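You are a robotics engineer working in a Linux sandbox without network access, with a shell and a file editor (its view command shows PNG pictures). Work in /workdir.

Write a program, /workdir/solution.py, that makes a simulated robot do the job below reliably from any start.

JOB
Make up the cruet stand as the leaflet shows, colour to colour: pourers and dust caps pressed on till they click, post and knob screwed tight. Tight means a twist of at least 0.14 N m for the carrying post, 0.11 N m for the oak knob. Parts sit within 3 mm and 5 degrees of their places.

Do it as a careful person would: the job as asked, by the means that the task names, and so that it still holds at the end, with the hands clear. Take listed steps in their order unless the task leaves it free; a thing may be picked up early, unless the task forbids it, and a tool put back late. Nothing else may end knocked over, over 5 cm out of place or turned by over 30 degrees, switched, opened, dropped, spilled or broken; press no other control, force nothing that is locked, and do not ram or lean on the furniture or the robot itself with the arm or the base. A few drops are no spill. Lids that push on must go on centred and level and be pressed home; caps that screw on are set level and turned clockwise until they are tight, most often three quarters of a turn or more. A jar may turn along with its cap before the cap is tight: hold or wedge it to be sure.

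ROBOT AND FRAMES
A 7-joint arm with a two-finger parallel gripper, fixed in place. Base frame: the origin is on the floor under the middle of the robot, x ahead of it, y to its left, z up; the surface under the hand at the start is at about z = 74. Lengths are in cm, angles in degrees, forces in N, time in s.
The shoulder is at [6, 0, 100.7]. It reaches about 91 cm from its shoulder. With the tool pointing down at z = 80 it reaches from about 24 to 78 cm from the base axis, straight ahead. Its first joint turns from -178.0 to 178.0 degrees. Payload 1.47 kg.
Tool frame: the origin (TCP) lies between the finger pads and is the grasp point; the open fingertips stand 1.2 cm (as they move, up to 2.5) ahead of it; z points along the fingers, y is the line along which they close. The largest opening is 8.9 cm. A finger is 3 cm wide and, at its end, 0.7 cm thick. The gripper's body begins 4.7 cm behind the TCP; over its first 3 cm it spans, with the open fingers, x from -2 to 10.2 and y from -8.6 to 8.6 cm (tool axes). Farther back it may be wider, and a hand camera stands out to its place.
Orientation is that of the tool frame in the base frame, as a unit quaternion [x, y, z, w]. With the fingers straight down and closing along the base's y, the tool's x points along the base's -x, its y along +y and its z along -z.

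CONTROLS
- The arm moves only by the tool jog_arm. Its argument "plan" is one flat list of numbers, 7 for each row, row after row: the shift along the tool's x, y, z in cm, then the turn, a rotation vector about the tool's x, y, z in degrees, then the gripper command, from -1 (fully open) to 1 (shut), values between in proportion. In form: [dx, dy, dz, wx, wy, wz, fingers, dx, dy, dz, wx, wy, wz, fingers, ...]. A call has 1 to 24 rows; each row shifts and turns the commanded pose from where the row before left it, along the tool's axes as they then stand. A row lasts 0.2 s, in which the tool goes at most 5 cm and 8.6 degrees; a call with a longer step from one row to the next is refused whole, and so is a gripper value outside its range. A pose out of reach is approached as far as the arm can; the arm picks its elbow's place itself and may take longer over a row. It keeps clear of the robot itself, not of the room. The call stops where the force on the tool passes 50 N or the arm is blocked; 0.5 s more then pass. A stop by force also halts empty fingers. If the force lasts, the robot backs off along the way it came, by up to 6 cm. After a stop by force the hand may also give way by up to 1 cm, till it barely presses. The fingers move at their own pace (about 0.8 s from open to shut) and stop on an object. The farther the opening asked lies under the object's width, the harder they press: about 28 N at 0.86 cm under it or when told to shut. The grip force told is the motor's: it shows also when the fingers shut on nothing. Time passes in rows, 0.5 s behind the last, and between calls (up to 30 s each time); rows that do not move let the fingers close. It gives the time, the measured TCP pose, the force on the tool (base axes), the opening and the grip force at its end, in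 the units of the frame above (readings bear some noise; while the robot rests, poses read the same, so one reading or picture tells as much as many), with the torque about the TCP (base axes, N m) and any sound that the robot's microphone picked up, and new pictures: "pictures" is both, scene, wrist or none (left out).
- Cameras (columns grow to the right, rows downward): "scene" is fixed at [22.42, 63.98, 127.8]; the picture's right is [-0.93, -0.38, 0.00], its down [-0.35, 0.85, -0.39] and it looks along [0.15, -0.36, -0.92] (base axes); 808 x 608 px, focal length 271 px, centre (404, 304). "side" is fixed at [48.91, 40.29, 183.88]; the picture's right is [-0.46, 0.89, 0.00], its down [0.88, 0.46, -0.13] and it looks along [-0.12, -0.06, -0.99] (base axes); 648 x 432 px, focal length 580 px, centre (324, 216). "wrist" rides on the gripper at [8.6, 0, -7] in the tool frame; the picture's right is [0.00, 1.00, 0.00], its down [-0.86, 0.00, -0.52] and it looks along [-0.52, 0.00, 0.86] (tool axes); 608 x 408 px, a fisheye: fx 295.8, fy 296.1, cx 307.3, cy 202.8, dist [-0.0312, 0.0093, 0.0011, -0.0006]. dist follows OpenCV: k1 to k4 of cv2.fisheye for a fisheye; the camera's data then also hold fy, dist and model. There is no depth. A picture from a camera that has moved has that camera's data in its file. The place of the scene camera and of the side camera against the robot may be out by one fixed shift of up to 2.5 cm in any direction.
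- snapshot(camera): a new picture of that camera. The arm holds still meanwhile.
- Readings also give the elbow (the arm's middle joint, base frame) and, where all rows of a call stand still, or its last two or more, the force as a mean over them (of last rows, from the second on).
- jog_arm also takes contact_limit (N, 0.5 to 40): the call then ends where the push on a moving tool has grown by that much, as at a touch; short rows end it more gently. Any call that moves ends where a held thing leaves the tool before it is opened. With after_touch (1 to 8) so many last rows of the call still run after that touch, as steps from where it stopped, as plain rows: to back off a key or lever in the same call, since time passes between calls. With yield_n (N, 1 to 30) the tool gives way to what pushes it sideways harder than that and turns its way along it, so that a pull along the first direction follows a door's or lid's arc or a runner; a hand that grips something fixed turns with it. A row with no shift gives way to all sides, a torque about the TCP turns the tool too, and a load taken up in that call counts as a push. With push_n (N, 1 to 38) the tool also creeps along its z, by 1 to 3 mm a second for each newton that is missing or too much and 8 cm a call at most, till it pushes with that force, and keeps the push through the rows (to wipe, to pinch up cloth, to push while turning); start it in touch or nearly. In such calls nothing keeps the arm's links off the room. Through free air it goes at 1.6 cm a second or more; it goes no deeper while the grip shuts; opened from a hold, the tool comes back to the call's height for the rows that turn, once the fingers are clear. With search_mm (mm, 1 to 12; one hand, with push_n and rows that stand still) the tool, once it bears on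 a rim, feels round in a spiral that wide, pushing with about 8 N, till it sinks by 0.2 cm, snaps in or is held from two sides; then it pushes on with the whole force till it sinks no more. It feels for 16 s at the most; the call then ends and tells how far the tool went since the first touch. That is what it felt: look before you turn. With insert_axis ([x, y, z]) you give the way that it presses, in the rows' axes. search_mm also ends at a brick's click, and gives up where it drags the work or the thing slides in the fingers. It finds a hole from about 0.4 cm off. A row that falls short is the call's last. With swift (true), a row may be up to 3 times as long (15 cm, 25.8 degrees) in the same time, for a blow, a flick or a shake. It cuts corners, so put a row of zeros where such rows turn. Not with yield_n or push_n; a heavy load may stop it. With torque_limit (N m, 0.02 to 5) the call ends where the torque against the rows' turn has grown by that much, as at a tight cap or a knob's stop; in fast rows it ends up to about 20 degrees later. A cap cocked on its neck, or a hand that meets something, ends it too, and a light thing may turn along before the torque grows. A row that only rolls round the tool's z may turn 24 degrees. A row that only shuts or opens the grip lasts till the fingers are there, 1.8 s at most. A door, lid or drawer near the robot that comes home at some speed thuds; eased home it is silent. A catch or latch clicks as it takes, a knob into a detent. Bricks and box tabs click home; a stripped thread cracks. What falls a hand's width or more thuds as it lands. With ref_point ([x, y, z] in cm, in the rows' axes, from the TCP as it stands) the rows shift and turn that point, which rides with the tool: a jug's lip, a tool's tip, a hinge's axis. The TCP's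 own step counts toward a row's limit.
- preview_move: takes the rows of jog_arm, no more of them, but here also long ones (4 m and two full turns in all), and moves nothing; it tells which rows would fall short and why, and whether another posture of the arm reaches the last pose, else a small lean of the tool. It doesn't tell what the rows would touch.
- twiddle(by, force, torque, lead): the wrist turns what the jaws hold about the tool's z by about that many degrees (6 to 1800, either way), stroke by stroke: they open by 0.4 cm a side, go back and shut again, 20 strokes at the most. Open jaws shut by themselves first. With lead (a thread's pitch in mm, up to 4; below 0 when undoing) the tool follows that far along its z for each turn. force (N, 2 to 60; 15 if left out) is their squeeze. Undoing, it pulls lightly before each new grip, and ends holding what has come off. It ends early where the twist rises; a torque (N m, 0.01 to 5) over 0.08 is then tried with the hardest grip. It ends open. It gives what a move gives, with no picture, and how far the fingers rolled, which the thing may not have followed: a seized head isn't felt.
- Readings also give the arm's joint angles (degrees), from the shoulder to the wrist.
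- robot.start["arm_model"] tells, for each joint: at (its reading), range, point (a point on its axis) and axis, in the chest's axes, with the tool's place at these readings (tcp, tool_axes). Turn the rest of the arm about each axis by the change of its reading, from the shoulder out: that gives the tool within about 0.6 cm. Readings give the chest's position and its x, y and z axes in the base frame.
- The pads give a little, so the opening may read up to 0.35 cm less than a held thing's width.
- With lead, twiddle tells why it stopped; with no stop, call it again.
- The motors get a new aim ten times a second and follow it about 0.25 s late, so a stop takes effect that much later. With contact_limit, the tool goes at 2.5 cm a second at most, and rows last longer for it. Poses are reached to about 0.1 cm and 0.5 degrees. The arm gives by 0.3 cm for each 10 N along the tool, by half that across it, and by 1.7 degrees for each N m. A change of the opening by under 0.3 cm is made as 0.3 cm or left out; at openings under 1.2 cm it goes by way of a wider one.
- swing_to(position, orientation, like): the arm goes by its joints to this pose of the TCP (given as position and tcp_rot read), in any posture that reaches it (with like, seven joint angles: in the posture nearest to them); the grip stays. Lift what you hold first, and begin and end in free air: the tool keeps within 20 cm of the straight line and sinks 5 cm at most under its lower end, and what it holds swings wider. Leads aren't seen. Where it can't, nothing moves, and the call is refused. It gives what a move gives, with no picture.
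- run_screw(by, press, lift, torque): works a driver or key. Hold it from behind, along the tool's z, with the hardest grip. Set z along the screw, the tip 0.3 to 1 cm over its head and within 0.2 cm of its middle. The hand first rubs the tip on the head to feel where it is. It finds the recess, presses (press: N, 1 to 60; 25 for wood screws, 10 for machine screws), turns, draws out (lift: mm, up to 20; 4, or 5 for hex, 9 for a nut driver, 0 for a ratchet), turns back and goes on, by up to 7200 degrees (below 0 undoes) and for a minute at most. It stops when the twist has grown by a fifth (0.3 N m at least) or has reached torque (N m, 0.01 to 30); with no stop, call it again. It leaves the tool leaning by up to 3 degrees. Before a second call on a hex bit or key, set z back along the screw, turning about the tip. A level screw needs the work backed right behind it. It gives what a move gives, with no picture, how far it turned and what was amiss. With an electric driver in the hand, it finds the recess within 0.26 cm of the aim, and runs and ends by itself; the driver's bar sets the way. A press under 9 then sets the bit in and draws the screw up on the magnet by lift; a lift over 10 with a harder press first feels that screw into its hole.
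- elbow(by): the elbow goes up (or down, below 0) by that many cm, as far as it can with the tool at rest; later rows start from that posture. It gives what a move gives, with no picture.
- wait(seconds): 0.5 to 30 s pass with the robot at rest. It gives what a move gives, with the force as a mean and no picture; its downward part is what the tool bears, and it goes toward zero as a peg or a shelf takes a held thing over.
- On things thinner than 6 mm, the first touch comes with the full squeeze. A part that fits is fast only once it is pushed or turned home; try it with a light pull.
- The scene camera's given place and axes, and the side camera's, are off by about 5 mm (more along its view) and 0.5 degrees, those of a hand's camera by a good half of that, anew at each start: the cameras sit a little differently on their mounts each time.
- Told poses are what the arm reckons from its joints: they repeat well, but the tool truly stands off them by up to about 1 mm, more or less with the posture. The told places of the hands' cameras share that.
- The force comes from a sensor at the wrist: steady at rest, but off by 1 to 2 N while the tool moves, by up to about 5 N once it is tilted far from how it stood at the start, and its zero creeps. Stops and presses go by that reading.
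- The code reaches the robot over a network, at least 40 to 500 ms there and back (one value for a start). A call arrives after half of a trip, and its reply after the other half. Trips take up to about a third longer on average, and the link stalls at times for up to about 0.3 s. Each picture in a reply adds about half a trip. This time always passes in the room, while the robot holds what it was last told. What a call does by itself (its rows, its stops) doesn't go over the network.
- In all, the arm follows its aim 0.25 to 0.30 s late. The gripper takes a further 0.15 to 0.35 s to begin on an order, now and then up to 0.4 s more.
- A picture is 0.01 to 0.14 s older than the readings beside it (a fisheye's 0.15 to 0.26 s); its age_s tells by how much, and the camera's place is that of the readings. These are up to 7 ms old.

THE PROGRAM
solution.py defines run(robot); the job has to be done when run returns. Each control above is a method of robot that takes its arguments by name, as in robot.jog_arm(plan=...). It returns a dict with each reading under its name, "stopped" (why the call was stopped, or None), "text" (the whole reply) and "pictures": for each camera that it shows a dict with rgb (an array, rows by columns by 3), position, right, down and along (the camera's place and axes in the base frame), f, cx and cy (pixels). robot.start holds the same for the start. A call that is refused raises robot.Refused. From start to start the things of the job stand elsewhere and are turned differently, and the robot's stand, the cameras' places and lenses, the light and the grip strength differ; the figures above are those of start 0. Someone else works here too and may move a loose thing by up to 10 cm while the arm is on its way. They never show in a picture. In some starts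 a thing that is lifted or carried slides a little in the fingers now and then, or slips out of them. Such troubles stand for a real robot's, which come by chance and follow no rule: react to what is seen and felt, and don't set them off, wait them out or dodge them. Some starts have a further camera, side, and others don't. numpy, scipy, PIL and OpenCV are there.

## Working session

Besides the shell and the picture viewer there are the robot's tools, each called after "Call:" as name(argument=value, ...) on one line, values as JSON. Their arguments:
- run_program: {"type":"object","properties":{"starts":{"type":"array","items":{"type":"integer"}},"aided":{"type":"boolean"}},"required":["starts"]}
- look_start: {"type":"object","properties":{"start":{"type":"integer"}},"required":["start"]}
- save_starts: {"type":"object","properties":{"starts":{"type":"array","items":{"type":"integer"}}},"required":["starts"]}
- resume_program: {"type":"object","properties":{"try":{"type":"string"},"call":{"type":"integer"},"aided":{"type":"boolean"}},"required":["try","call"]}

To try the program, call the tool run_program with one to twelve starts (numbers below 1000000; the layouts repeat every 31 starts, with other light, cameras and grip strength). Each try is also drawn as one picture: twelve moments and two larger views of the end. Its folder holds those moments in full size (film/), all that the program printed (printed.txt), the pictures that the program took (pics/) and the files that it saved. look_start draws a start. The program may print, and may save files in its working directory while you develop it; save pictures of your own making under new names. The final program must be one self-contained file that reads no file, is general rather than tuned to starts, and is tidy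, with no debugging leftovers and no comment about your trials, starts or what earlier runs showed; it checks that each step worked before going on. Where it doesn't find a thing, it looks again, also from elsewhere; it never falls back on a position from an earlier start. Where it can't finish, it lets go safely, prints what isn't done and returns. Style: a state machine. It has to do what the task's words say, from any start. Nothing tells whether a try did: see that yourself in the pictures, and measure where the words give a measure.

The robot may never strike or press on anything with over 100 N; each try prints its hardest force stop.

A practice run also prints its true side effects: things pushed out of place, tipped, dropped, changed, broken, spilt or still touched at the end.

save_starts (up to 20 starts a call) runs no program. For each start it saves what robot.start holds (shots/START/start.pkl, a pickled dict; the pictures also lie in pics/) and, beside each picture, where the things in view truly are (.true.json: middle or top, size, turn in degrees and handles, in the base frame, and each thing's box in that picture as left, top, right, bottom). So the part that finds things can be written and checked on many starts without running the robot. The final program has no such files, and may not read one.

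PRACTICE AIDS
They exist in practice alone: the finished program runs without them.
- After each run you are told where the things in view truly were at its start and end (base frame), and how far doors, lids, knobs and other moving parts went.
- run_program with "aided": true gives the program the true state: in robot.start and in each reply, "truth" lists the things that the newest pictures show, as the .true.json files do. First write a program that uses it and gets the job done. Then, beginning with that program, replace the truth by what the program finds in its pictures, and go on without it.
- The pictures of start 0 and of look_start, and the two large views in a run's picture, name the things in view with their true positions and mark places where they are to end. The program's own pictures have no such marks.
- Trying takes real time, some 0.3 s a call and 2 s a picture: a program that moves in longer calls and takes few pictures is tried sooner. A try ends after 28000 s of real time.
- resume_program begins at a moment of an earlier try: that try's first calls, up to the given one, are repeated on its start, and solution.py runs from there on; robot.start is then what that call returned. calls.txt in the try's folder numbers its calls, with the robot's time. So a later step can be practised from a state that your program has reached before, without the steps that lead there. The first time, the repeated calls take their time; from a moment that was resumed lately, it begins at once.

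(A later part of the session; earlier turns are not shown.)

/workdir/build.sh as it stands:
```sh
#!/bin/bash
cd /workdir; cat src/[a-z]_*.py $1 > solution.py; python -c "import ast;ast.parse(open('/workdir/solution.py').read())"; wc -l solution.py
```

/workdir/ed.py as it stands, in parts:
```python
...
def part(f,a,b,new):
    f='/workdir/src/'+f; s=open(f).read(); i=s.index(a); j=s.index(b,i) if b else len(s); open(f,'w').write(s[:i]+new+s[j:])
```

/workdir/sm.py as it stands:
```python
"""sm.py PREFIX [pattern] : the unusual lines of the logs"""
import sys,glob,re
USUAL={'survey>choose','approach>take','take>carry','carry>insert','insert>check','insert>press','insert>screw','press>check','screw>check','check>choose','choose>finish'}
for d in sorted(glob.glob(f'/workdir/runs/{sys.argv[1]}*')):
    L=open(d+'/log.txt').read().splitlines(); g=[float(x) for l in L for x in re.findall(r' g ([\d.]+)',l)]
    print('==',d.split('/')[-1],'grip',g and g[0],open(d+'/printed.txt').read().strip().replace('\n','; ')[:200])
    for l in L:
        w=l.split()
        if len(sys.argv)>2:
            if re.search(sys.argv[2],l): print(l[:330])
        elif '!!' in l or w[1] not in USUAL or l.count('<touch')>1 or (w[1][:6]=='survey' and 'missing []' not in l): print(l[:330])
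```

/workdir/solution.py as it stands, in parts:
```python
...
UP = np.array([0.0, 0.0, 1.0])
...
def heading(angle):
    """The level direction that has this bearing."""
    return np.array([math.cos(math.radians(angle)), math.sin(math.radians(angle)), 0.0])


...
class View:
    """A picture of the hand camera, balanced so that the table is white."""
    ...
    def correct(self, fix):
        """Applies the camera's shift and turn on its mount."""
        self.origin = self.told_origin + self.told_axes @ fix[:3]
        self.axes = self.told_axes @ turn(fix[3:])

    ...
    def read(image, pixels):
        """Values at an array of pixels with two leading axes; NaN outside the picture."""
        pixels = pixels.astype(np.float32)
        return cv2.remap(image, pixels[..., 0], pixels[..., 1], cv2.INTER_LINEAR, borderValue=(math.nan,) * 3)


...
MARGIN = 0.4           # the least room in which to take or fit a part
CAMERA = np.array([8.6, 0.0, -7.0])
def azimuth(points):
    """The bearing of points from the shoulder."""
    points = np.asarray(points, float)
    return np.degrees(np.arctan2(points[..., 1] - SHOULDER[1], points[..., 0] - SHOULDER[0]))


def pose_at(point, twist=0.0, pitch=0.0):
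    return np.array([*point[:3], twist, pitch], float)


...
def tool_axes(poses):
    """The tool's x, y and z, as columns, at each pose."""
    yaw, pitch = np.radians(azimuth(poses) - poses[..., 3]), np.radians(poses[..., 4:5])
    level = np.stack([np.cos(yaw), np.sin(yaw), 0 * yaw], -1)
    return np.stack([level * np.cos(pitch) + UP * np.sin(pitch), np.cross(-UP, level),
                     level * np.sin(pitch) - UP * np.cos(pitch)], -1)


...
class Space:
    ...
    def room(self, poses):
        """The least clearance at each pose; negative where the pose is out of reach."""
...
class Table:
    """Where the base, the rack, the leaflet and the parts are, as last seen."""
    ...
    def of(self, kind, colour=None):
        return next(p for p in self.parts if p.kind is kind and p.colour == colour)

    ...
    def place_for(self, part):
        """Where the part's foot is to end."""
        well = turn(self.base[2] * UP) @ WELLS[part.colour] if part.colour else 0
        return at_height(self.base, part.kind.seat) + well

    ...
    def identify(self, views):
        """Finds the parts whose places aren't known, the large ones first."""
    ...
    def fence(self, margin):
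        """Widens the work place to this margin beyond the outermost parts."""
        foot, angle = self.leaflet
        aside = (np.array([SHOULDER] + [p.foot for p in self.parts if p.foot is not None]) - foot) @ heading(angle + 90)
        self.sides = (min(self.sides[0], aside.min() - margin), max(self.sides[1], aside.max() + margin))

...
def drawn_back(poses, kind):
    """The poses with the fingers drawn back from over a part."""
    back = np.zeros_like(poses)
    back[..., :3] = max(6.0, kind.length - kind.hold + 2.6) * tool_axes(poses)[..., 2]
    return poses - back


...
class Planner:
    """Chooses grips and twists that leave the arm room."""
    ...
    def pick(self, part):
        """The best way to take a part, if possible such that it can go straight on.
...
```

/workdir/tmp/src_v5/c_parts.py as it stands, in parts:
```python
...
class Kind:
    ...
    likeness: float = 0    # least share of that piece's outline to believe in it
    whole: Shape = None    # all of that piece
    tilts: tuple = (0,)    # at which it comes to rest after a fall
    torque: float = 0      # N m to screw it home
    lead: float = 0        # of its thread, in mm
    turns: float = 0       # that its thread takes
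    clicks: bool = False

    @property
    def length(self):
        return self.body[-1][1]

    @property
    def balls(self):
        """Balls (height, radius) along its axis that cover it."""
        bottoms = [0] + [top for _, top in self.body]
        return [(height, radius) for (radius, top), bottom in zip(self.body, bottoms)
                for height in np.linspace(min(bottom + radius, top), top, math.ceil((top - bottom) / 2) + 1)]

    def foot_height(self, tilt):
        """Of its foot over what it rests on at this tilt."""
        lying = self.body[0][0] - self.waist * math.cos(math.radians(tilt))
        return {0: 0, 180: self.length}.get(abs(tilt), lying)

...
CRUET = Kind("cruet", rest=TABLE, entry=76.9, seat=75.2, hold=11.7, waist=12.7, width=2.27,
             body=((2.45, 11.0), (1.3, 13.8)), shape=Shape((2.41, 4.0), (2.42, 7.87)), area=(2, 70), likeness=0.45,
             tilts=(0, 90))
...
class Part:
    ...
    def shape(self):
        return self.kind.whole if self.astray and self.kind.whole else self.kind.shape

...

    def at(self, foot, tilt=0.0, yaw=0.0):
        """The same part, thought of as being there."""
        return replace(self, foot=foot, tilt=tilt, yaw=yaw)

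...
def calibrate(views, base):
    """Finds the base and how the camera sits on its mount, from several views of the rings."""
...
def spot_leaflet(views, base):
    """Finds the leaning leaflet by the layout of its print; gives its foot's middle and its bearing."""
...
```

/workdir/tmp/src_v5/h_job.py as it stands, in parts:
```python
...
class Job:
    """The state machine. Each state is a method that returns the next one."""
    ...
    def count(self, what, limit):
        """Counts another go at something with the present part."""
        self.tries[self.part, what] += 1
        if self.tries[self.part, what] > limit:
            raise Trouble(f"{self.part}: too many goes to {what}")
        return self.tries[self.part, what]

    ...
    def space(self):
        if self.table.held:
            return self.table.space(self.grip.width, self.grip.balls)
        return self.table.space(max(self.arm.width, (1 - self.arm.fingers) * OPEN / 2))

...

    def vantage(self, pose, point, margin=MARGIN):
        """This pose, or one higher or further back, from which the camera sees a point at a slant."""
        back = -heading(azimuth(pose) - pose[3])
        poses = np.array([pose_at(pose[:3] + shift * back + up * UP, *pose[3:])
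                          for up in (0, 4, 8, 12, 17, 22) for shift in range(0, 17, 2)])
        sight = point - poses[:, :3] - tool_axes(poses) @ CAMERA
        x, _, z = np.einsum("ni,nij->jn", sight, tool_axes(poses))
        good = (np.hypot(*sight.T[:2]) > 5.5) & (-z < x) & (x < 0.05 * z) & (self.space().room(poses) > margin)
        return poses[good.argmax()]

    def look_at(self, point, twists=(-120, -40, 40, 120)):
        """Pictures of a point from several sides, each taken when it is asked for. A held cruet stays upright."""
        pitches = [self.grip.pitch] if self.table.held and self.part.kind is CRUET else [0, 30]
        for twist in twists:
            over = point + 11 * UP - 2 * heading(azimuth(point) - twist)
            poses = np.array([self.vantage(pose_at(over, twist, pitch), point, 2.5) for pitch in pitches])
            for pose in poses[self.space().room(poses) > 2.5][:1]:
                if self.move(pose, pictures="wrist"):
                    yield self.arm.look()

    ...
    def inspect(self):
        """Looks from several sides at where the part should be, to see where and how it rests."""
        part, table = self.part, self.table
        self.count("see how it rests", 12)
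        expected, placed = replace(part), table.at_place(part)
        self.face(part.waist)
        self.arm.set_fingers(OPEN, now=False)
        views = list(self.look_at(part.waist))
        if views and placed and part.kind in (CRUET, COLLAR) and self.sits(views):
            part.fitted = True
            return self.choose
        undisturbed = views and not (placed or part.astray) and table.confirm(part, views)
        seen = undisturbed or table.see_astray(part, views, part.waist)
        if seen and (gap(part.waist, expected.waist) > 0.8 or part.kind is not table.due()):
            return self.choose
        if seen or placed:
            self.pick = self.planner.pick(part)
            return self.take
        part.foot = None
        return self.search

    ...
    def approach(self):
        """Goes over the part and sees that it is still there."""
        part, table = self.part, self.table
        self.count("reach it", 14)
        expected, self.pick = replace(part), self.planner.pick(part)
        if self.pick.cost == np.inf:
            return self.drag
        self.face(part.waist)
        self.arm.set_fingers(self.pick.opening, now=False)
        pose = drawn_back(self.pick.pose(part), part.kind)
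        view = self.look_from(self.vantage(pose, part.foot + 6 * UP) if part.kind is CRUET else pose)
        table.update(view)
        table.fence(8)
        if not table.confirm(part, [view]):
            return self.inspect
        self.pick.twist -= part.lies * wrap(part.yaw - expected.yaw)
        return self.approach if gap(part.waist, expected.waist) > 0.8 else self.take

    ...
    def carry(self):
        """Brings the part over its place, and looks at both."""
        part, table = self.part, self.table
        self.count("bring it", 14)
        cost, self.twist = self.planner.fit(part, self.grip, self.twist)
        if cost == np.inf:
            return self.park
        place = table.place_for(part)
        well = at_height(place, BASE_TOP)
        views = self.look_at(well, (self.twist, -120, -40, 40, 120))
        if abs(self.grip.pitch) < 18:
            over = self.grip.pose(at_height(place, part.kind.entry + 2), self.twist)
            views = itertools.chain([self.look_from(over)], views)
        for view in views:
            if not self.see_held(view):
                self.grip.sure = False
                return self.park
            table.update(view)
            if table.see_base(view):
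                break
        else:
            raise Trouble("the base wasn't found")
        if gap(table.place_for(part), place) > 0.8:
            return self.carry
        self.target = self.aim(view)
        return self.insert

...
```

View /workdir/tmp/sheet_054_start128.png

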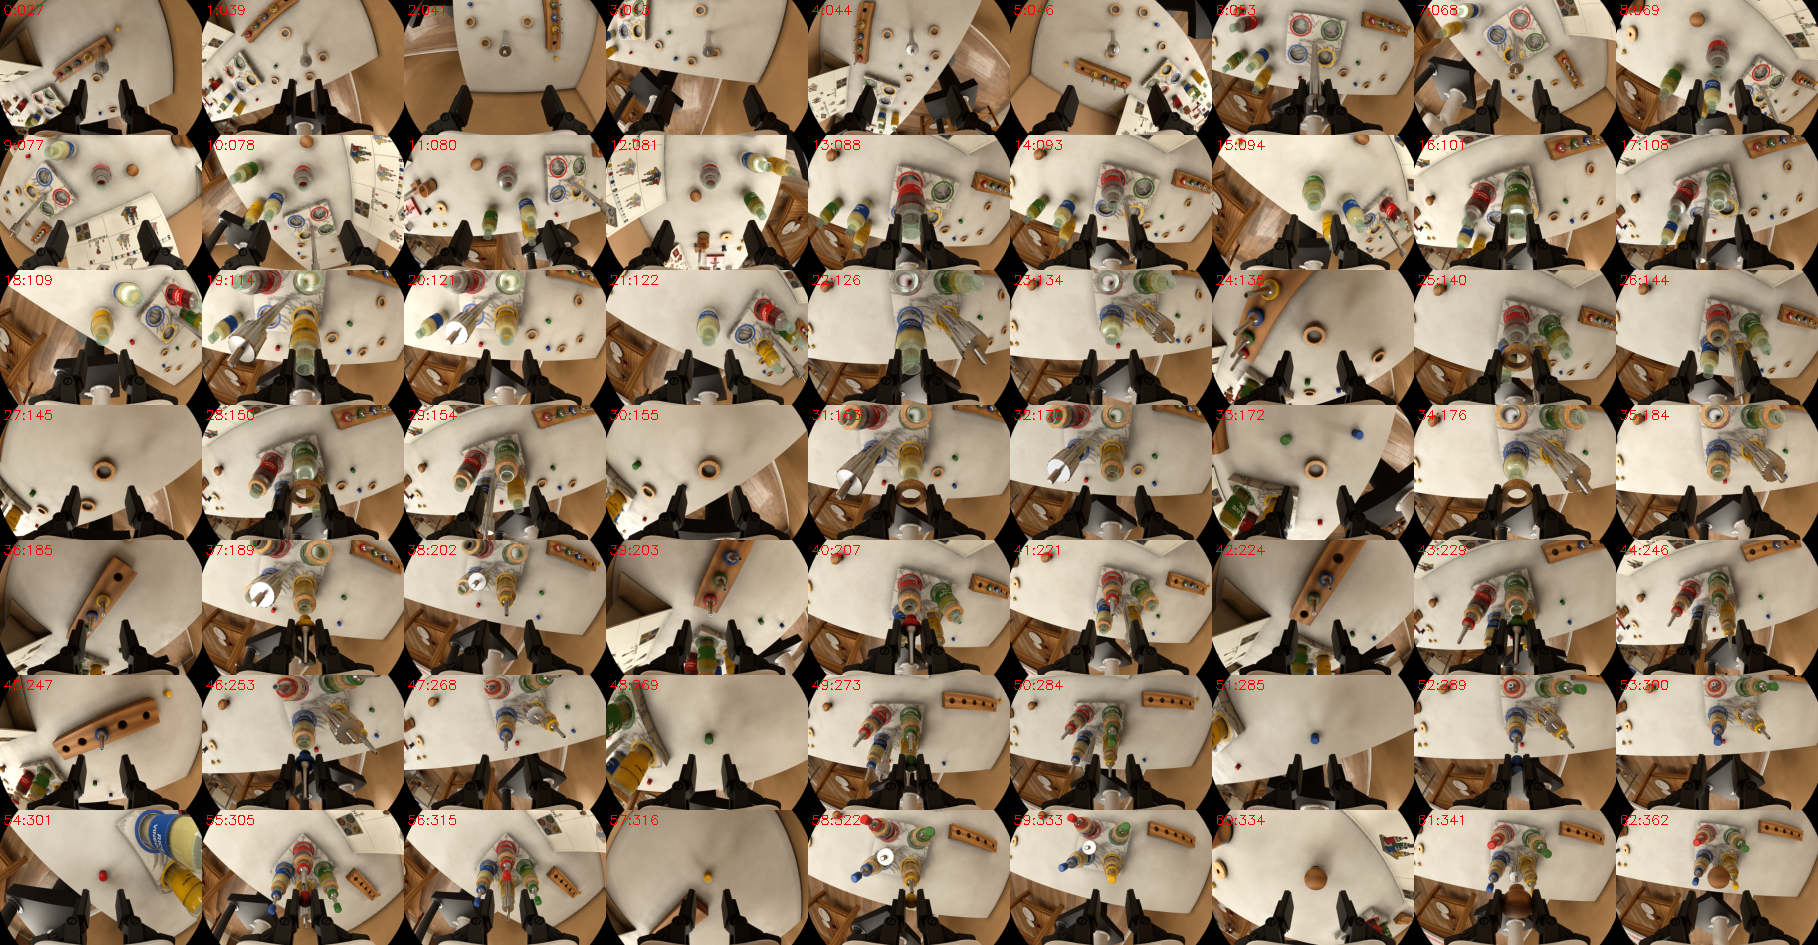

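View /workdir/tmp/sheet_054_start120.png

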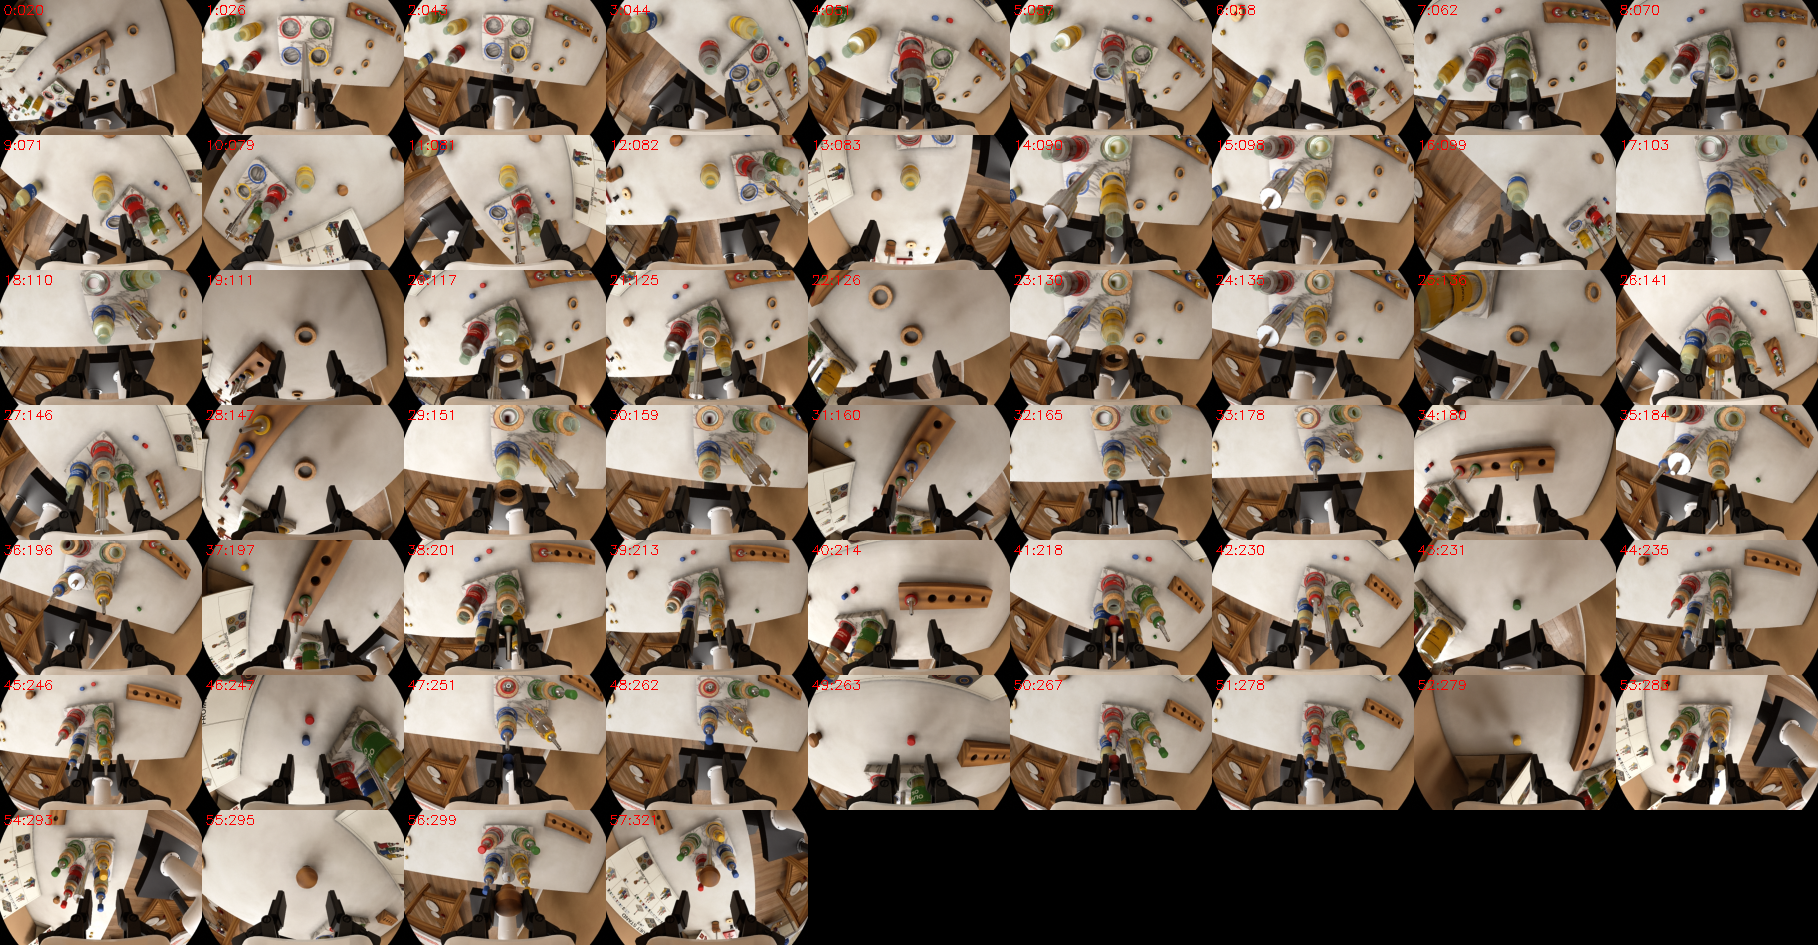

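View /workdir/tmp/sheet_054_start122.png

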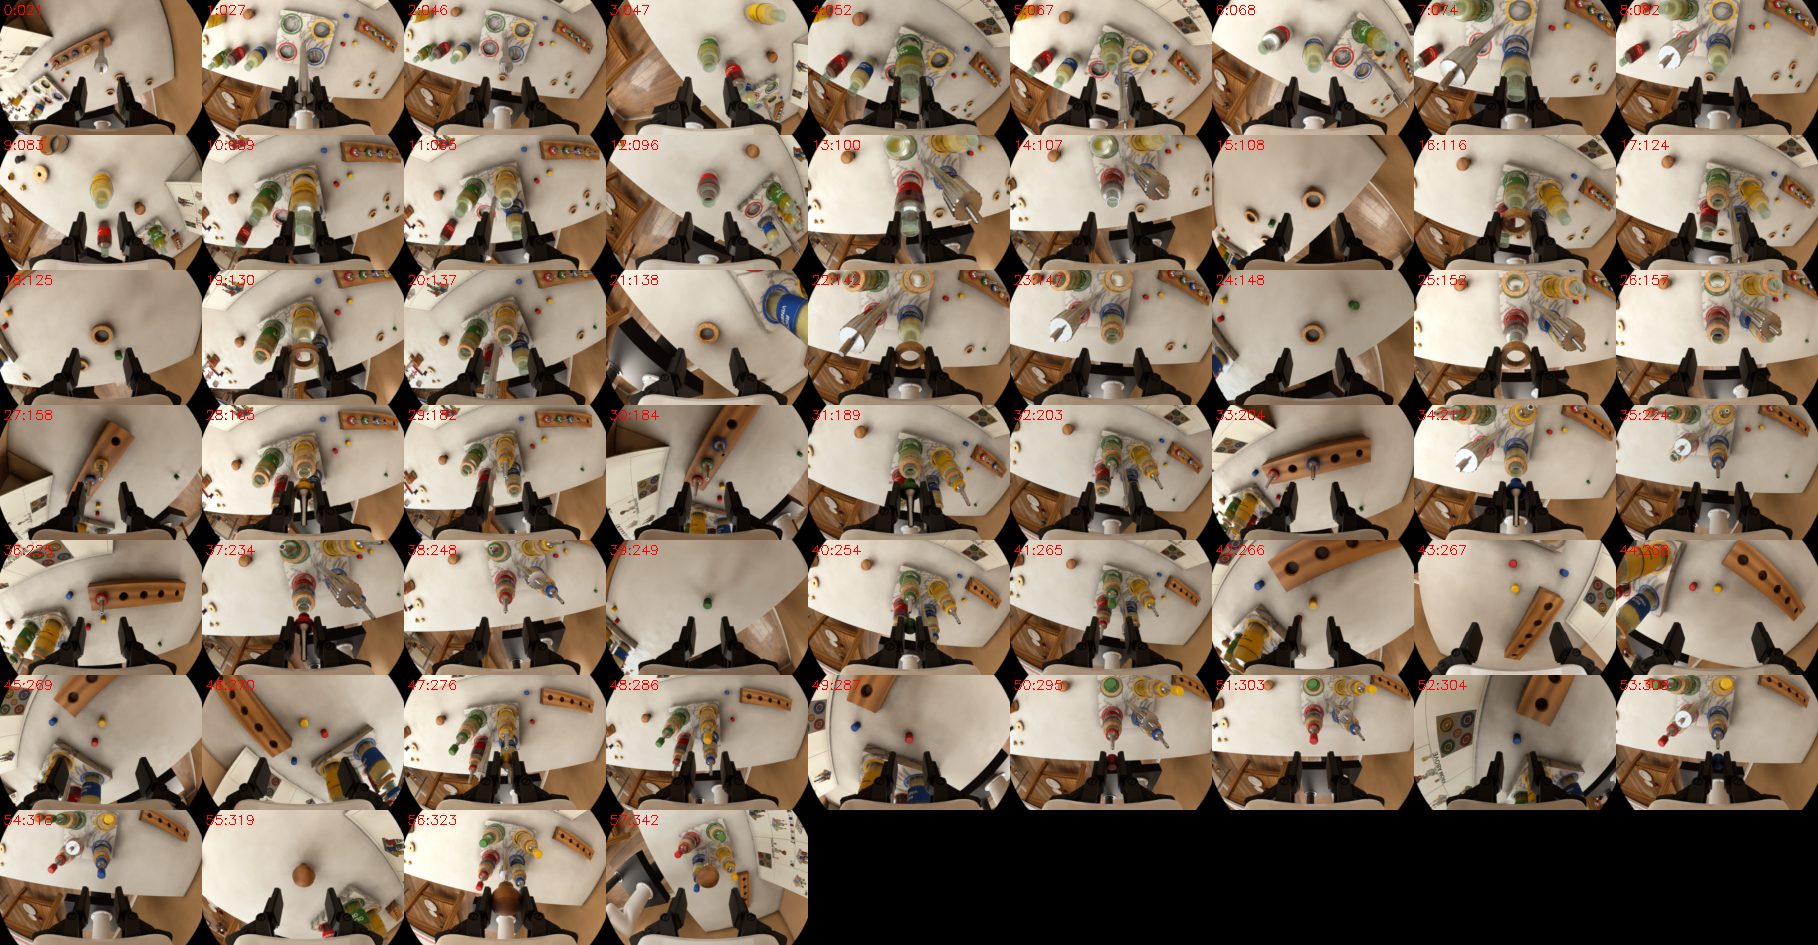

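View /workdir/tmp/sheet_054_start125.png

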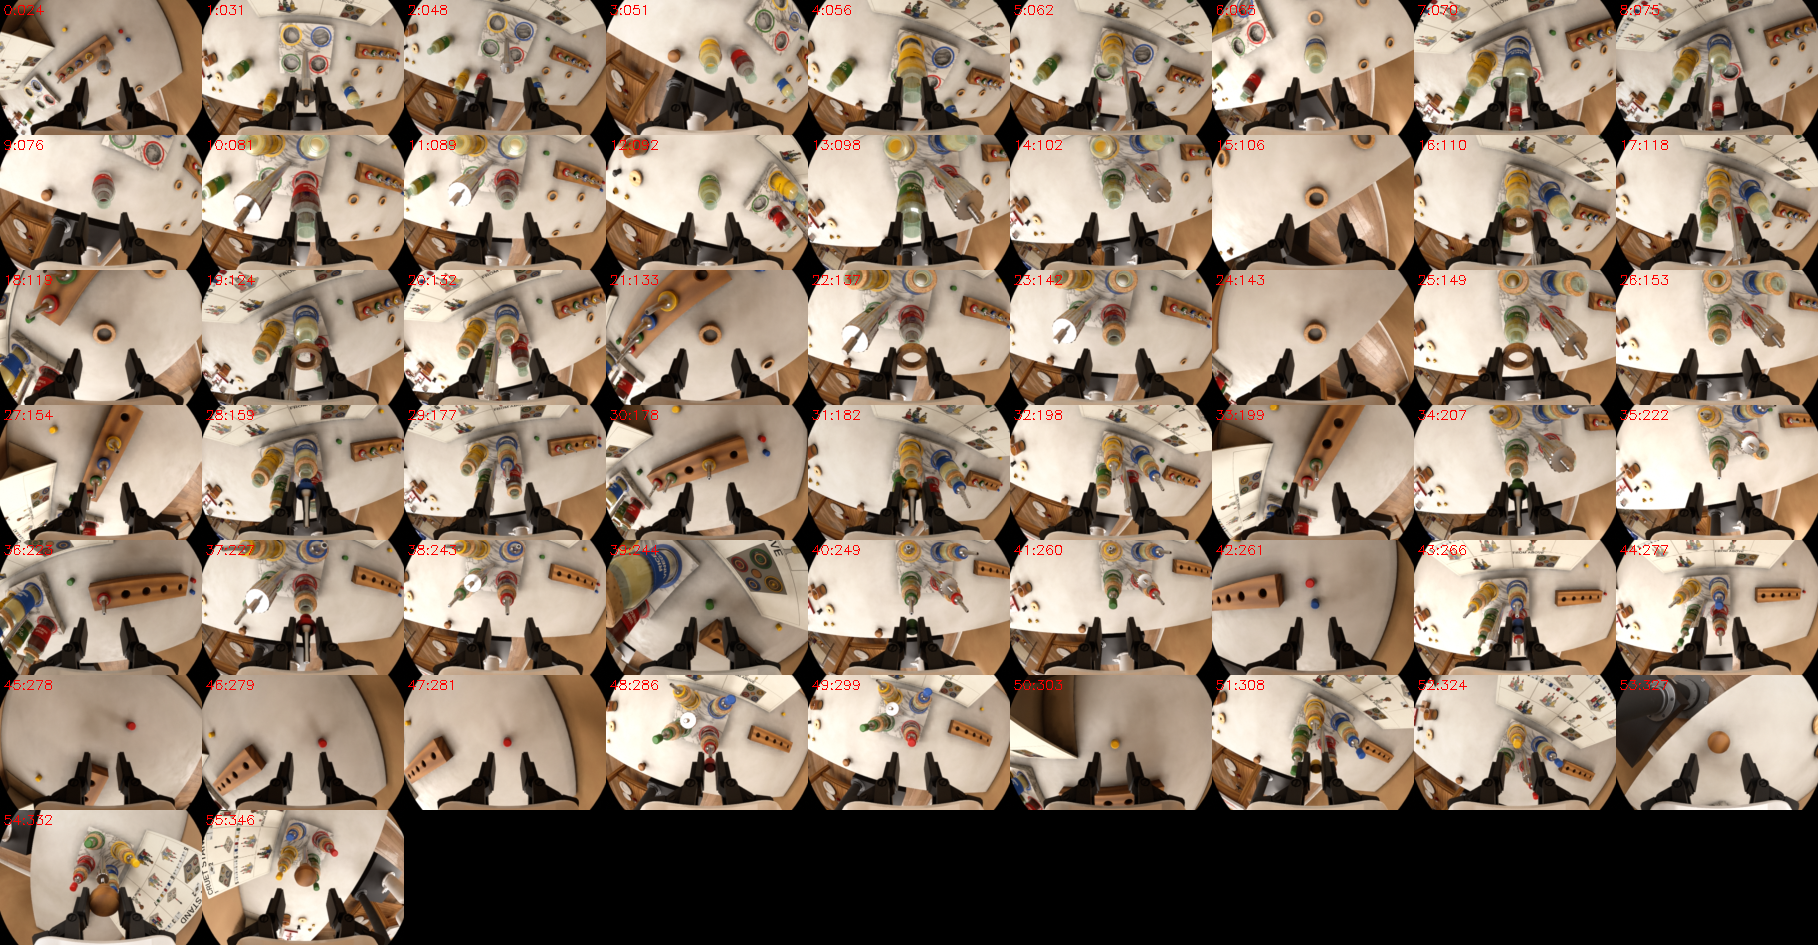

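```bash
cd /workdir && diff -r src tmp/src_v5 && python - <<'EOF'
def sub(f,a,b):
    s=open(f).read(); assert s.count(a)==1,(f,a,s.count(a)); open(f,'w').write(s.replace(a,b))
sub('src/c_parts.py','''    def at(self, foot, tilt=0.0, yaw=0.0):''','''    @property
    def sight(self):
        """The point to look at, and the least slope off the vertical; a cruet's label doesn't show from above."""
        if self.kind is CRUET and not self.lies:
            return self.foot + self.shape.middle * UP, 0.37
        return self.waist, 0.0

    def at(self, foot, tilt=0.0, yaw=0.0):''')
sub('src/h_job.py','''    def vantage(self, pose, point, margin=MARGIN):
        """This pose, or one higher or further back, from which the camera sees a point at a slant."""
        back = -heading(azimuth(pose) - pose[3])
        poses = np.array([pose_at(pose[:3] + shift * back + up * UP, *pose[3:])
                          for up in (0, 4, 8, 12, 17, 22) for shift in range(0, 17, 2)])
        sight = point - poses[:, :3] - tool_axes(poses) @ CAMERA
        x, _, z = np.einsum("ni,nij->jn", sight, tool_axes(poses))
        good = (np.hypot(*sight.T[:2]) > 5.5) & (-z < x) & (x < 0.05 * z) & (self.space().room(poses) > margin)
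        return poses[good.argmax()]

    def look_at(self, point, twists=(-120, -40, 40, 120)):
''','''    def vantage(self, pose, point, slope, margin=MARGIN):
        """This pose, or one higher or aside, from which the camera sees a point at a slant."""
        back = -heading(azimuth(pose) - pose[3])
        shifts = (*range(0, 21, 2), -2, -4, -6, -8) if slope else range(0, 17, 2)
        poses = np.array([pose_at(pose[:3] + shift * back + up * UP, *pose[3:])
                          for up in (0, 4, 8, 12, 17, 22) for shift in shifts])
        sight = point - poses[:, :3] - tool_axes(poses) @ CAMERA
        x, _, z = np.einsum("ni,nij->jn", sight, tool_axes(poses))
        aside = np.hypot(*sight.T[:2])
        good = (aside > 5.5) & (-z < x) & (x < 0.05 * z) & (self.space().room(poses) > margin)
        return poses[np.argmax(good * (1 + (aside > -slope * sight[:, 2])))]

    def look_at(self, point, slope=0.0, twists=(-120, -40, 40, 120)):
''')
sub('src/h_job.py','self.vantage(pose_at(over, twist, pitch), point, 2.5)','self.vantage(pose_at(over, twist, pitch), point, slope, 2.5)')
sub('src/h_job.py','views = list(self.look_at(part.waist))','views = list(self.look_at(*part.sight))')
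sub('src/h_job.py','self.vantage(pose, part.foot + 6 * UP) if part.kind is CRUET else pose','self.vantage(pose, *part.sight) if part.kind is CRUET and not part.lies else pose')
sub('src/h_job.py','self.look_at(well, (self.twist, -120, -40, 40, 120))','self.look_at(well, twists=(self.twist, -120, -40, 40, 120))')
EOF
./build.sh; awk 'length>120{print FILENAME": "FNR}' solution.py
cat > tmp/vt.py <<'EOF'
# offline: which viewpoints do old and new code choose for cruets in the recorded layouts
import sys,glob,json,cv2,numpy as np,pickle,os,types
np.set_printoptions(suppress=True,precision=2,linewidth=200)
def load(f):
    m=types.ModuleType('m'+str(len(sys.modules))); sys.modules[m.__name__]=m; exec(open(f).read(),m.__dict__); return m
old,new=load('/workdir/tmp/final_v2.py'),load('/workdir/solution.py')
def pic(f):
    d=json.load(open(f[:-4]+'.json')); d['rgb']=cv2.imread(f)[...,::-1]; return d
def layout(d):
    M=old
    fs=sorted(glob.glob(d+'/pics/*_wrist.png')); vs=[M.View(pic(f)) for f in fs[1:11]]
    g=[b for b in map(M.spot_base,vs) if b is not None][0]
    base,fix,_=M.calibrate(vs,g)
    for v in vs: v.correct(fix)
    T=M.Table(); T.base=base; T.leaflet=M.spot_leaflet(vs[:3],base); T.identify(vs); T.fence(12.5)
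    return dict(name=d[-3:],base=base,leaflet=T.leaflet,rack=T.rack,sides=T.sides,feet=[p.foot for p in T.parts])
if not os.path.exists('/workdir/tmp/lay.pkl'):
    pickle.dump([layout(d) for d in sorted(glob.glob('/workdir/runs/05[34]_*')+glob.glob('/workdir/runs/042_*'))],open('/workdir/tmp/lay.pkl','wb'))
S={0:[],1:[]}
for L in pickle.load(open('/workdir/tmp/lay.pkl','rb')):
    for c in old.COLOURS:
        line=[]
        for k,M in enumerate((old,new)):
            T=M.Table(); T.base,T.leaflet,T.rack,T.sides=L['base'],L['leaflet'],L['rack'],L['sides']
            for p,f in zip(T.parts,L['feet']): p.foot=f
            T.parts[0].foot=T.place_for(T.parts[0]); T.parts[0].fitted=True
            J=M.Job.__new__(M.Job); J.table=T; J.planner=M.Planner(T); J.part=p=T.of(M.CRUET,c)
            if p.foot is None: break
            J.arm=types.SimpleNamespace(width=8.88,fingers=-1.0,look=lambda:J.last)
            def mv(pose,**o): J.last=pose; return True
            J.move=mv
            def ratio(q):
                e=q[:3]+M.tool_axes(q)@M.CAMERA-(p.foot+6*M.UP); return np.hypot(*e[:2])/e[2]
            r=[ratio(q) for q in (J.look_at(*p.sight) if k else J.look_at(p.waist))]
            pk=J.planner.pick(p); J.arm.width=pk.opening; J.arm.fingers=1-2*pk.opening/8.88
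            pose=M.drawn_back(pk.pose(p),p.kind); q=J.vantage(pose,*p.sight) if k else J.vantage(pose,p.foot+6*M.UP)
            S[k].append((ratio(q),sum(x>0.34 for x in r),len(r)))
            line.append(f"P{pose[4]:.0f} appr {ratio(q):.2f} d{(q-pose)[:3]} insp {np.array(r)}")
        if line and (min(S[0][-1][0],S[1][-1][0])<0.36 or S[1][-1][1]<3): print(L['name'],c,' || '.join(line))
for k in S: a=np.array(S[k]); print(k,'steep approaches',(a[:,0]<0.34).sum(),'of',len(a),'good inspect views',np.bincount(a[:,1].astype(int)),'all',np.bincount(a[:,2].astype(int)))
EOF
time ./p tmp/vt.py
```

```text
1797 solution.py
103 blue P4 appr 0.35 d[0. 0. 0.] insp [0.22 0.22] || P4 appr 0.35 d[0. 0. 0.] insp [0.59 0.37 0.37 0.59]
103 green P25 appr 0.26 d[-2.5 -7.6  0. ] insp [0.22 0.22] || P25 appr 0.43 d[ -3.75 -11.4    0.  ] insp [0.57 0.38]
105 yellow P35 appr 0.29 d[-2.84 -5.29  0.  ] insp [0.22 0.22] || P35 appr 0.37 d[-3.78 -7.05  0.  ] insp [0.38 0.38]
t99 blue P12 appr 0.27 d[7.   9.75 4.  ] insp [0.22 0.44 0.22] || P12 appr 0.41 d[-2.33 -3.25  0.  ] insp [0.48 0.42 0.81 0.38]
t99 green P4 appr 0.35 d[0. 0. 0.] insp [0.22 0.22] || P4 appr 0.44 d[-1.2  1.6  0. ] insp [0.59 0.37 0.37 0.59]
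107 blue P8 appr 0.29 d[0. 0. 0.] insp [0.22 0.22] || P8 appr 0.38 d[-1.29  1.53  0.  ] insp [0.38 0.47 0.81]
108 red P12 appr 0.25 d[ -2.11 -11.81   4.  ] insp [0.22 0.22] || P12 appr 0.25 d[ -2.11 -11.81   4.  ] insp [0.38 0.38]
110 green P4 appr 0.35 d[0. 0. 0.] insp [0.22 0.22] || P4 appr 0.35 d[0. 0. 0.] insp [0.7  0.4  0.57 0.7 ]
113 blue P8 appr 0.29 d[0. 0. 0.] insp [0.22 0.22] || P8 appr 0.38 d[-0.9   1.79  0.  ] insp [0.57 0.38 0.81]
114 green P8 appr 0.29 d[0. 0. 0.] insp [0.22] || P8 appr 0.38 d[-1.24  1.57  0.  ] insp [0.4  0.24 0.81]
115 red P4 appr 0.35 d[0. 0. 0.] insp [0.27 0.22 0.07] || P4 appr 0.44 d[-2.   -0.05  0.  ] insp [0.37 0.43 0.59 0.7 ]
117 green P8 appr 0.29 d[0. 0. 0.] insp [0.22 0.22] || P8 appr 0.29 d[0. 0. 0.] insp [0.66 0.57]
118 blue P8 appr 0.29 d[0. 0. 0.] insp [0.22 0.22] || P8 appr 0.29 d[0. 0. 0.] insp [0.55 0.38]
119 green P4 appr 0.35 d[0. 0. 0.] insp [0.22 0.22] || P4 appr 0.44 d[-0.86  1.81  0.  ] insp [0.48 0.48 0.48 0.48]
123 blue P20 appr 0.25 d[-5.72 -8.2   4.  ] insp [0.19 0.22] || P20 appr 0.41 d[ -9.15 -13.12   8.  ] insp [0.64 0.38]
123 yellow P4 appr 0.35 d[0. 0. 0.] insp [0.22 0.22] || P4 appr 0.35 d[0. 0. 0.] insp [0.59 0.37 0.37 0.59]
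130 blue P12 appr 0.27 d[7.01 9.74 4.  ] insp [0.22 0.44 0.22] || P12 appr 0.41 d[-2.34 -3.25  0.  ] insp [0.48 0.42 0.81 0.38]
130 green P4 appr 0.35 d[0. 0. 0.] insp [0.22 0.22] || P4 appr 0.44 d[-1.19  1.6   0.  ] insp [0.48 0.37 0.48 0.48]
0 steep approaches 11 of 144 good inspect views [141   3] all [  0   1  23   8 112]
1 steep approaches 3 of 144 good inspect views [  0   0   7   3 134] all [  0   0   6   3 135]
real	5m19.491s
user	5m20.610s
sys	0m5.515s
```

```bash
cd /workdir && ./build.sh dbg.py; cat s.sh
```

```text
1882 solution.py
#!/bin/bash
python sm.py "$@" | sed -E 's/ +/ /g; s/w [0-9.]+ g [0-9.]+ F \[[^]]*\] //; s/<touch z([0-9.]+)>/\1/g' | grep -v 'finish>None'
```

Call:
run_program(starts=[113,120,123,128,130])

```text
start 113: the program ran to its end; ended at 918 s after 292 calls; force stops 0; side effects: none; picture: runs/057_start113/film.png
truly, at the start (base frame, cm): marble cruet base middle [29.3, 40.8, 76.1], turned 30.0 degrees; olive oil cruet middle [34.6, 59.5, 80.9], turned -98.0 degrees; cork drip collar middle [59.0, 1.7, 74.5], turned -89.0 degrees; sunflower oil cruet middle [10.6, 37.9, 80.9], turned -42.0 degrees; cork drip collar middle [52.5, 12.3, 74.5], turned -105.0 degrees; wine vinegar cruet middle [11.6, 57.8, 80.9], turned -66.0 degrees; cork drip collar middle [42.6, 31.2, 74.5], turned 134.0 degrees; rice vinegar cruet middle [9.6, 70.9, 80.9], turned 131.0 degrees; cork drip collar middle [39.7, 12.5, 74.5], turned 54.0 degrees; carrying post middle [69.4, 21.3, 84.7], turned -133.0 degrees; green pourer middle [58.9, 31.0, 79.0], turned -43.0 degrees; green dust cap middle [30.5, 21.0, 74.9], turned 7.0 degrees; yellow pourer middle [65.5, 24.9, 79.0], turned -43.0 degrees; yellow dust cap middle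 [62.3, 19.1, 74.9], turned -118.0 degrees; red pourer middle [55.6, 34.1, 79.0], turned -43.0 degrees; red dust cap middle [51.0, 21.7, 74.9], turned 51.0 degrees
truly, at the end (base frame, cm): marble cruet base middle [29.3, 40.8, 76.1], turned 30.0 degrees; olive oil cruet middle [22.8, 42.5, 82.1], turned -94.0 degrees; cork drip collar middle [22.9, 42.5, 86.9], turned -25.0 degrees; sunflower oil cruet middle [31.0, 47.3, 82.1], turned -62.0 degrees; cork drip collar middle [31.0, 47.3, 86.9], turned -58.0 degrees; wine vinegar cruet middle [27.5, 34.5, 82.1], turned -113.0 degrees; cork drip collar middle [35.7, 39.3, 86.9], turned 167.0 degrees; rice vinegar cruet middle [35.7, 39.2, 82.1], turned 116.0 degrees; cork drip collar middle [27.5, 34.4, 86.9], turned 72.0 degrees; carrying post middle [29.3, 40.8, 87.0], turned -98.0 degrees; green pourer middle [22.8, 42.5, 90.8], turned -59.0 degrees; green dust cap middle [22.8, 42.5, 93.9], turned -5.0 degrees; yellow pourer middle [31.0, 47.3, 90.8], turned 36.0 degrees; yellow dust cap middle [31.0, 47.3, 93.9], turned -75.0 degrees; red pourer middle [27.5, 34.5, 90.8], turned 19.0 degrees; red dust cap middle [27.5, 34.5, 93.9], turned 82.0 degrees

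start 120: the program ran to its end; ended at 1206 s after 351 calls; force stops 0; side effects: none; picture: runs/057_start120/film.png
truly, at the start (base frame, cm): marble cruet base middle [42.6, 5.8, 76.1], turned -173.0 degrees; olive oil cruet middle [49.3, 32.6, 80.9], turned 7.0 degrees; cork drip collar middle [38.0, -21.6, 74.5], turned 16.0 degrees; sunflower oil cruet middle [46.0, 22.5, 80.9], turned 70.0 degrees; cork drip collar middle [32.6, -9.6, 74.5], turned -142.0 degrees; wine vinegar cruet middle [36.1, 22.7, 80.9], turned -89.0 degrees; cork drip collar middle [46.7, -20.0, 74.5], turned -57.0 degrees; rice vinegar cruet middle [30.7, 40.0, 80.9], turned 21.0 degrees; cork drip collar middle [55.3, -38.8, 74.5], turned -103.0 degrees; carrying post middle [57.0, -27.8, 84.7], turned -179.0 degrees; green pourer middle [56.8, -13.5, 79.0], turned -89.0 degrees; green dust cap middle [32.9, -17.6, 74.9], turned -142.0 degrees; yellow pourer middle [56.9, -22.5, 79.0], turned -89.0 degrees; yellow dust cap middle [72.8, -14.4, 74.9], turned 30.0 degrees; red pourer middle [56.7, -9.0, 79.0], turned -89.0 degrees; red dust cap middle [58.5, 5.1, 74.9], turned 151.0 degrees
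truly, at the end (base frame, cm): marble cruet base middle [42.6, 5.8, 76.1], turned -173.0 degrees; olive oil cruet middle [47.9, 1.7, 82.1], turned -48.0 degrees; cork drip collar middle [38.6, 0.5, 86.9], turned 53.0 degrees; sunflower oil cruet middle [38.6, 0.5, 82.1], turned 46.0 degrees; cork drip collar middle [37.4, 9.9, 86.9], turned -69.0 degrees; wine vinegar cruet middle [46.8, 11.0, 82.1], turned -109.0 degrees; cork drip collar middle [46.8, 11.0, 86.9], turned 14.0 degrees; rice vinegar cruet middle [37.5, 9.9, 82.1], turned -30.0 degrees; cork drip collar middle [47.9, 1.7, 86.9], turned -83.0 degrees; carrying post middle [42.6, 5.8, 87.0], turned 164.0 degrees; green pourer middle [47.9, 1.7, 90.8], turned -32.0 degrees; green dust cap middle [47.9, 1.7, 93.9], turned -107.0 degrees; yellow pourer middle [38.6, 0.5, 90.8], turned -64.0 degrees; yellow dust cap middle [38.6, 0.5, 93.9], turned 42.0 degrees; red pourer middle [46.8, 11.0, 90.8], turned -62.0 degrees; red dust cap middle [46.8, 11.0, 93.9], turned 161.0 degrees

start 123: the program ran to its end; ended at 1009 s after 301 calls; force stops 0; side effects: none; picture: runs/057_start123/film.png
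truly, at the start (base frame, cm): marble cruet base middle [45.0, 49.3, 76.1], turned 138.0 degrees; olive oil cruet middle [17.6, 67.0, 80.9], turned -35.0 degrees; cork drip collar middle [26.8, 46.2, 74.5], turned -30.0 degrees; sunflower oil cruet middle [30.2, 65.0, 80.9], turned 17.0 degrees; cork drip collar middle [62.3, 23.8, 74.5], turned -143.0 degrees; wine vinegar cruet middle [15.7, 53.8, 80.9], turned 71.0 degrees; cork drip collar middle [53.6, 12.5, 74.5], turned -146.0 degrees; rice vinegar cruet middle [50.3, 63.6, 80.9], turned -63.0 degrees; cork drip collar middle [58.8, 6.6, 74.5], turned 127.0 degrees; carrying post middle [71.2, 26.0, 84.7], turned -140.0 degrees; green pourer middle [62.0, 36.9, 79.0], turned -50.0 degrees; green dust cap middle [83.3, 27.0, 74.9], turned 79.0 degrees; yellow pourer middle [67.8, 30.0, 79.0], turned -50.0 degrees; yellow dust cap middle [44.8, 20.8, 74.9], turned 96.0 degrees; red pourer middle [59.1, 40.3, 79.0], turned -50.0 degrees; red dust cap middle [56.4, 17.7, 74.9], turned -46.0 degrees
truly, at the end (base frame, cm): marble cruet base middle [45.0, 49.3, 76.1], turned 138.0 degrees; olive oil cruet middle [45.3, 42.7, 82.1], turned -68.0 degrees; cork drip collar middle [44.7, 55.8, 86.9], turned -61.0 degrees; sunflower oil cruet middle [38.4, 49.0, 82.1], turned -6.0 degrees; cork drip collar middle [51.7, 49.6, 86.9], turned -119.0 degrees; wine vinegar cruet middle [51.7, 49.6, 82.1], turned 29.0 degrees; cork drip collar middle [38.3, 49.0, 86.9], turned -118.0 degrees; rice vinegar cruet middle [44.7, 55.8, 82.1], turned -142.0 degrees; cork drip collar middle [45.3, 42.6, 86.9], turned -162.0 degrees; carrying post middle [45.0, 49.3, 87.0], turned -106.0 degrees; green pourer middle [45.3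, 42.7, 90.8], turned -95.0 degrees; green dust cap middle [45.3, 42.7, 93.9], turned 117.0 degrees; yellow pourer middle [38.4, 49.0, 90.8], turned 11.0 degrees; yellow dust cap middle [38.4, 49.0, 93.9], turned 114.0 degrees; red pourer middle [51.7, 49.6, 90.8], turned -59.0 degrees; red dust cap middle [51.7, 49.6, 93.9], turned -18.0 degrees

start 128: the program ran to its end; ended at 1034 s after 299 calls; force stops 0; side effects: none; picture: runs/057_start128/film.png
truly, at the start (base frame, cm): marble cruet base middle [34.8, 40.7, 76.1], turned -134.0 degrees; olive oil cruet middle [8.2, 55.4, 80.9], turned 37.0 degrees; cork drip collar middle [36.9, 23.2, 74.5], turned -52.0 degrees; sunflower oil cruet middle [12.7, 42.2, 80.9], turned 54.0 degrees; cork drip collar middle [43.7, 9.1, 74.5], turned -57.0 degrees; wine vinegar cruet middle [23.5, 59.4, 80.9], turned 101.0 degrees; cork drip collar middle [53.4, 6.8, 74.5], turned 55.0 degrees; rice vinegar cruet middle [18.6, 48.3, 80.9], turned 158.0 degrees; cork drip collar middle [58.3, 23.1, 74.5], turned -141.0 degrees; carrying post middle [70.6, 25.9, 84.7], turned -126.0 degrees; green pourer middle [59.0, 34.3, 79.0], turned -36.0 degrees; green dust cap middle [44.1, 24.0, 74.9], turned 96.0 degrees; yellow pourer middle [66.3, 29.0, 79.0], turned -36.0 degrees; yellow dust cap middle [78.3, 23.3, 74.9], turned -145.0 degrees; red pourer middle [55.3, 36.9, 79.0], turned -36.0 degrees; red dust cap middle [21.3, 31.6, 74.9], turned 11.0 degrees
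truly, at the end (base frame, cm): marble cruet base middle [34.8, 40.7, 76.1], turned -134.0 degrees; olive oil cruet middle [41.4, 40.8, 82.1], turned -21.0 degrees; cork drip collar middle [28.2, 40.8, 86.9], turned 28.0 degrees; sunflower oil cruet middle [34.9, 34.0, 82.1], turned 22.0 degrees; cork drip collar middle [34.9, 34.1, 86.9], turned -7.0 degrees; wine vinegar cruet middle [34.7, 47.3, 82.1], turned 86.0 degrees; cork drip collar middle [41.5, 40.9, 86.9], turned 75.0 degrees; rice vinegar cruet middle [28.2, 40.7, 82.1], turned 124.0 degrees; cork drip collar middle [34.7, 47.4, 86.9], turned -76.0 degrees; carrying post middle [34.8, 40.7, 87.0], turned -102.0 degrees; green pourer middle [41.4, 40.8, 90.8], turned 0.0 degrees; green dust cap middle [41.4, 40.8, 93.9], turned 114.0 degrees; yellow pourer middle [34.9, 34.0, 90.8], turned 28.0 degrees; yellow dust cap middle [34.9, 34.0, 93.9], turned -104.0 degrees; red pourer middle [34.7, 47.3, 90.8], turned -14.0 degrees; red dust cap middle [34.7, 47.3, 93.9], turned 6.0 degrees

start 130: the program ran to its end; ended at 968 s after 299 calls; force stops 0; side effects: none; picture: runs/057_start130/film.png
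truly, at the start (base frame, cm): marble cruet base middle [4.0, 44.7, 76.1], turned -81.0 degrees; olive oil cruet middle [-35.2, 55.5, 80.9], turned -106.0 degrees; cork drip collar middle [26.1, 29.5, 74.5], turned -179.0 degrees; sunflower oil cruet middle [-14.8, 59.6, 80.9], turned -13.0 degrees; cork drip collar middle [33.2, 36.4, 74.5], turned -112.0 degrees; wine vinegar cruet middle [-11.1, 41.8, 80.9], turned 51.0 degrees; cork drip collar middle [52.6, 57.6, 74.5], turned 126.0 degrees; rice vinegar cruet middle [-15.5, 29.2, 80.9], turned 47.0 degrees; cork drip collar middle [42.6, 43.7, 74.5], turned -122.0 degrees; carrying post middle [44.6, 56.6, 84.7], turned -92.0 degrees; green pourer middle [30.3, 57.1, 79.0], turned -2.0 degrees; green dust cap middle [50.0, 32.8, 74.9], turned 84.0 degrees; yellow pourer middle [39.3, 56.8, 79.0], turned -2.0 degrees; yellow dust cap middle [3.3, 31.8, 74.9], turned -62.0 degrees; red pourer middle [25.8, 57.3, 79.0], turned -2.0 degrees; red dust cap middle [22.2, 34.0, 74.9], turned 92.0 degrees
truly, at the end (base frame, cm): marble cruet base middle [4.0, 44.7, 76.1], turned -81.0 degrees; olive oil cruet middle [7.9, 49.9, 82.1], turned -164.0 degrees; cork drip collar middle [-1.4, 48.6, 86.9], turned -148.0 degrees; sunflower oil cruet middle [9.2, 40.8, 82.1], turned -37.0 degrees; cork drip collar middle [0.1, 39.1, 86.9], turned -77.0 degrees; wine vinegar cruet middle [-1.4, 48.6, 82.1], turned 38.0 degrees; cork drip collar middle [7.9, 49.9, 86.9], turned -68.0 degrees; rice vinegar cruet middle [0.1, 39.2, 82.1], turned -92.0 degrees; cork drip collar middle [9.2, 40.8, 86.9], turned -87.0 degrees; carrying post middle [4.0, 44.7, 87.0], turned -56.0 degrees; green pourer middle [7.9, 49.9,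 90.8], turned 57.0 degrees; green dust cap middle [7.9, 49.9, 93.9], turned 136.0 degrees; yellow pourer middle [9.2, 40.8, 90.8], turned 24.0 degrees; yellow dust cap middle [9.2, 40.8, 93.9], turned -71.0 degrees; red pourer middle [-1.4, 48.6, 90.8], turned 27.0 degrees; red dust cap middle [-1.4, 48.6, 93.9], turned 125.0 degrees
```

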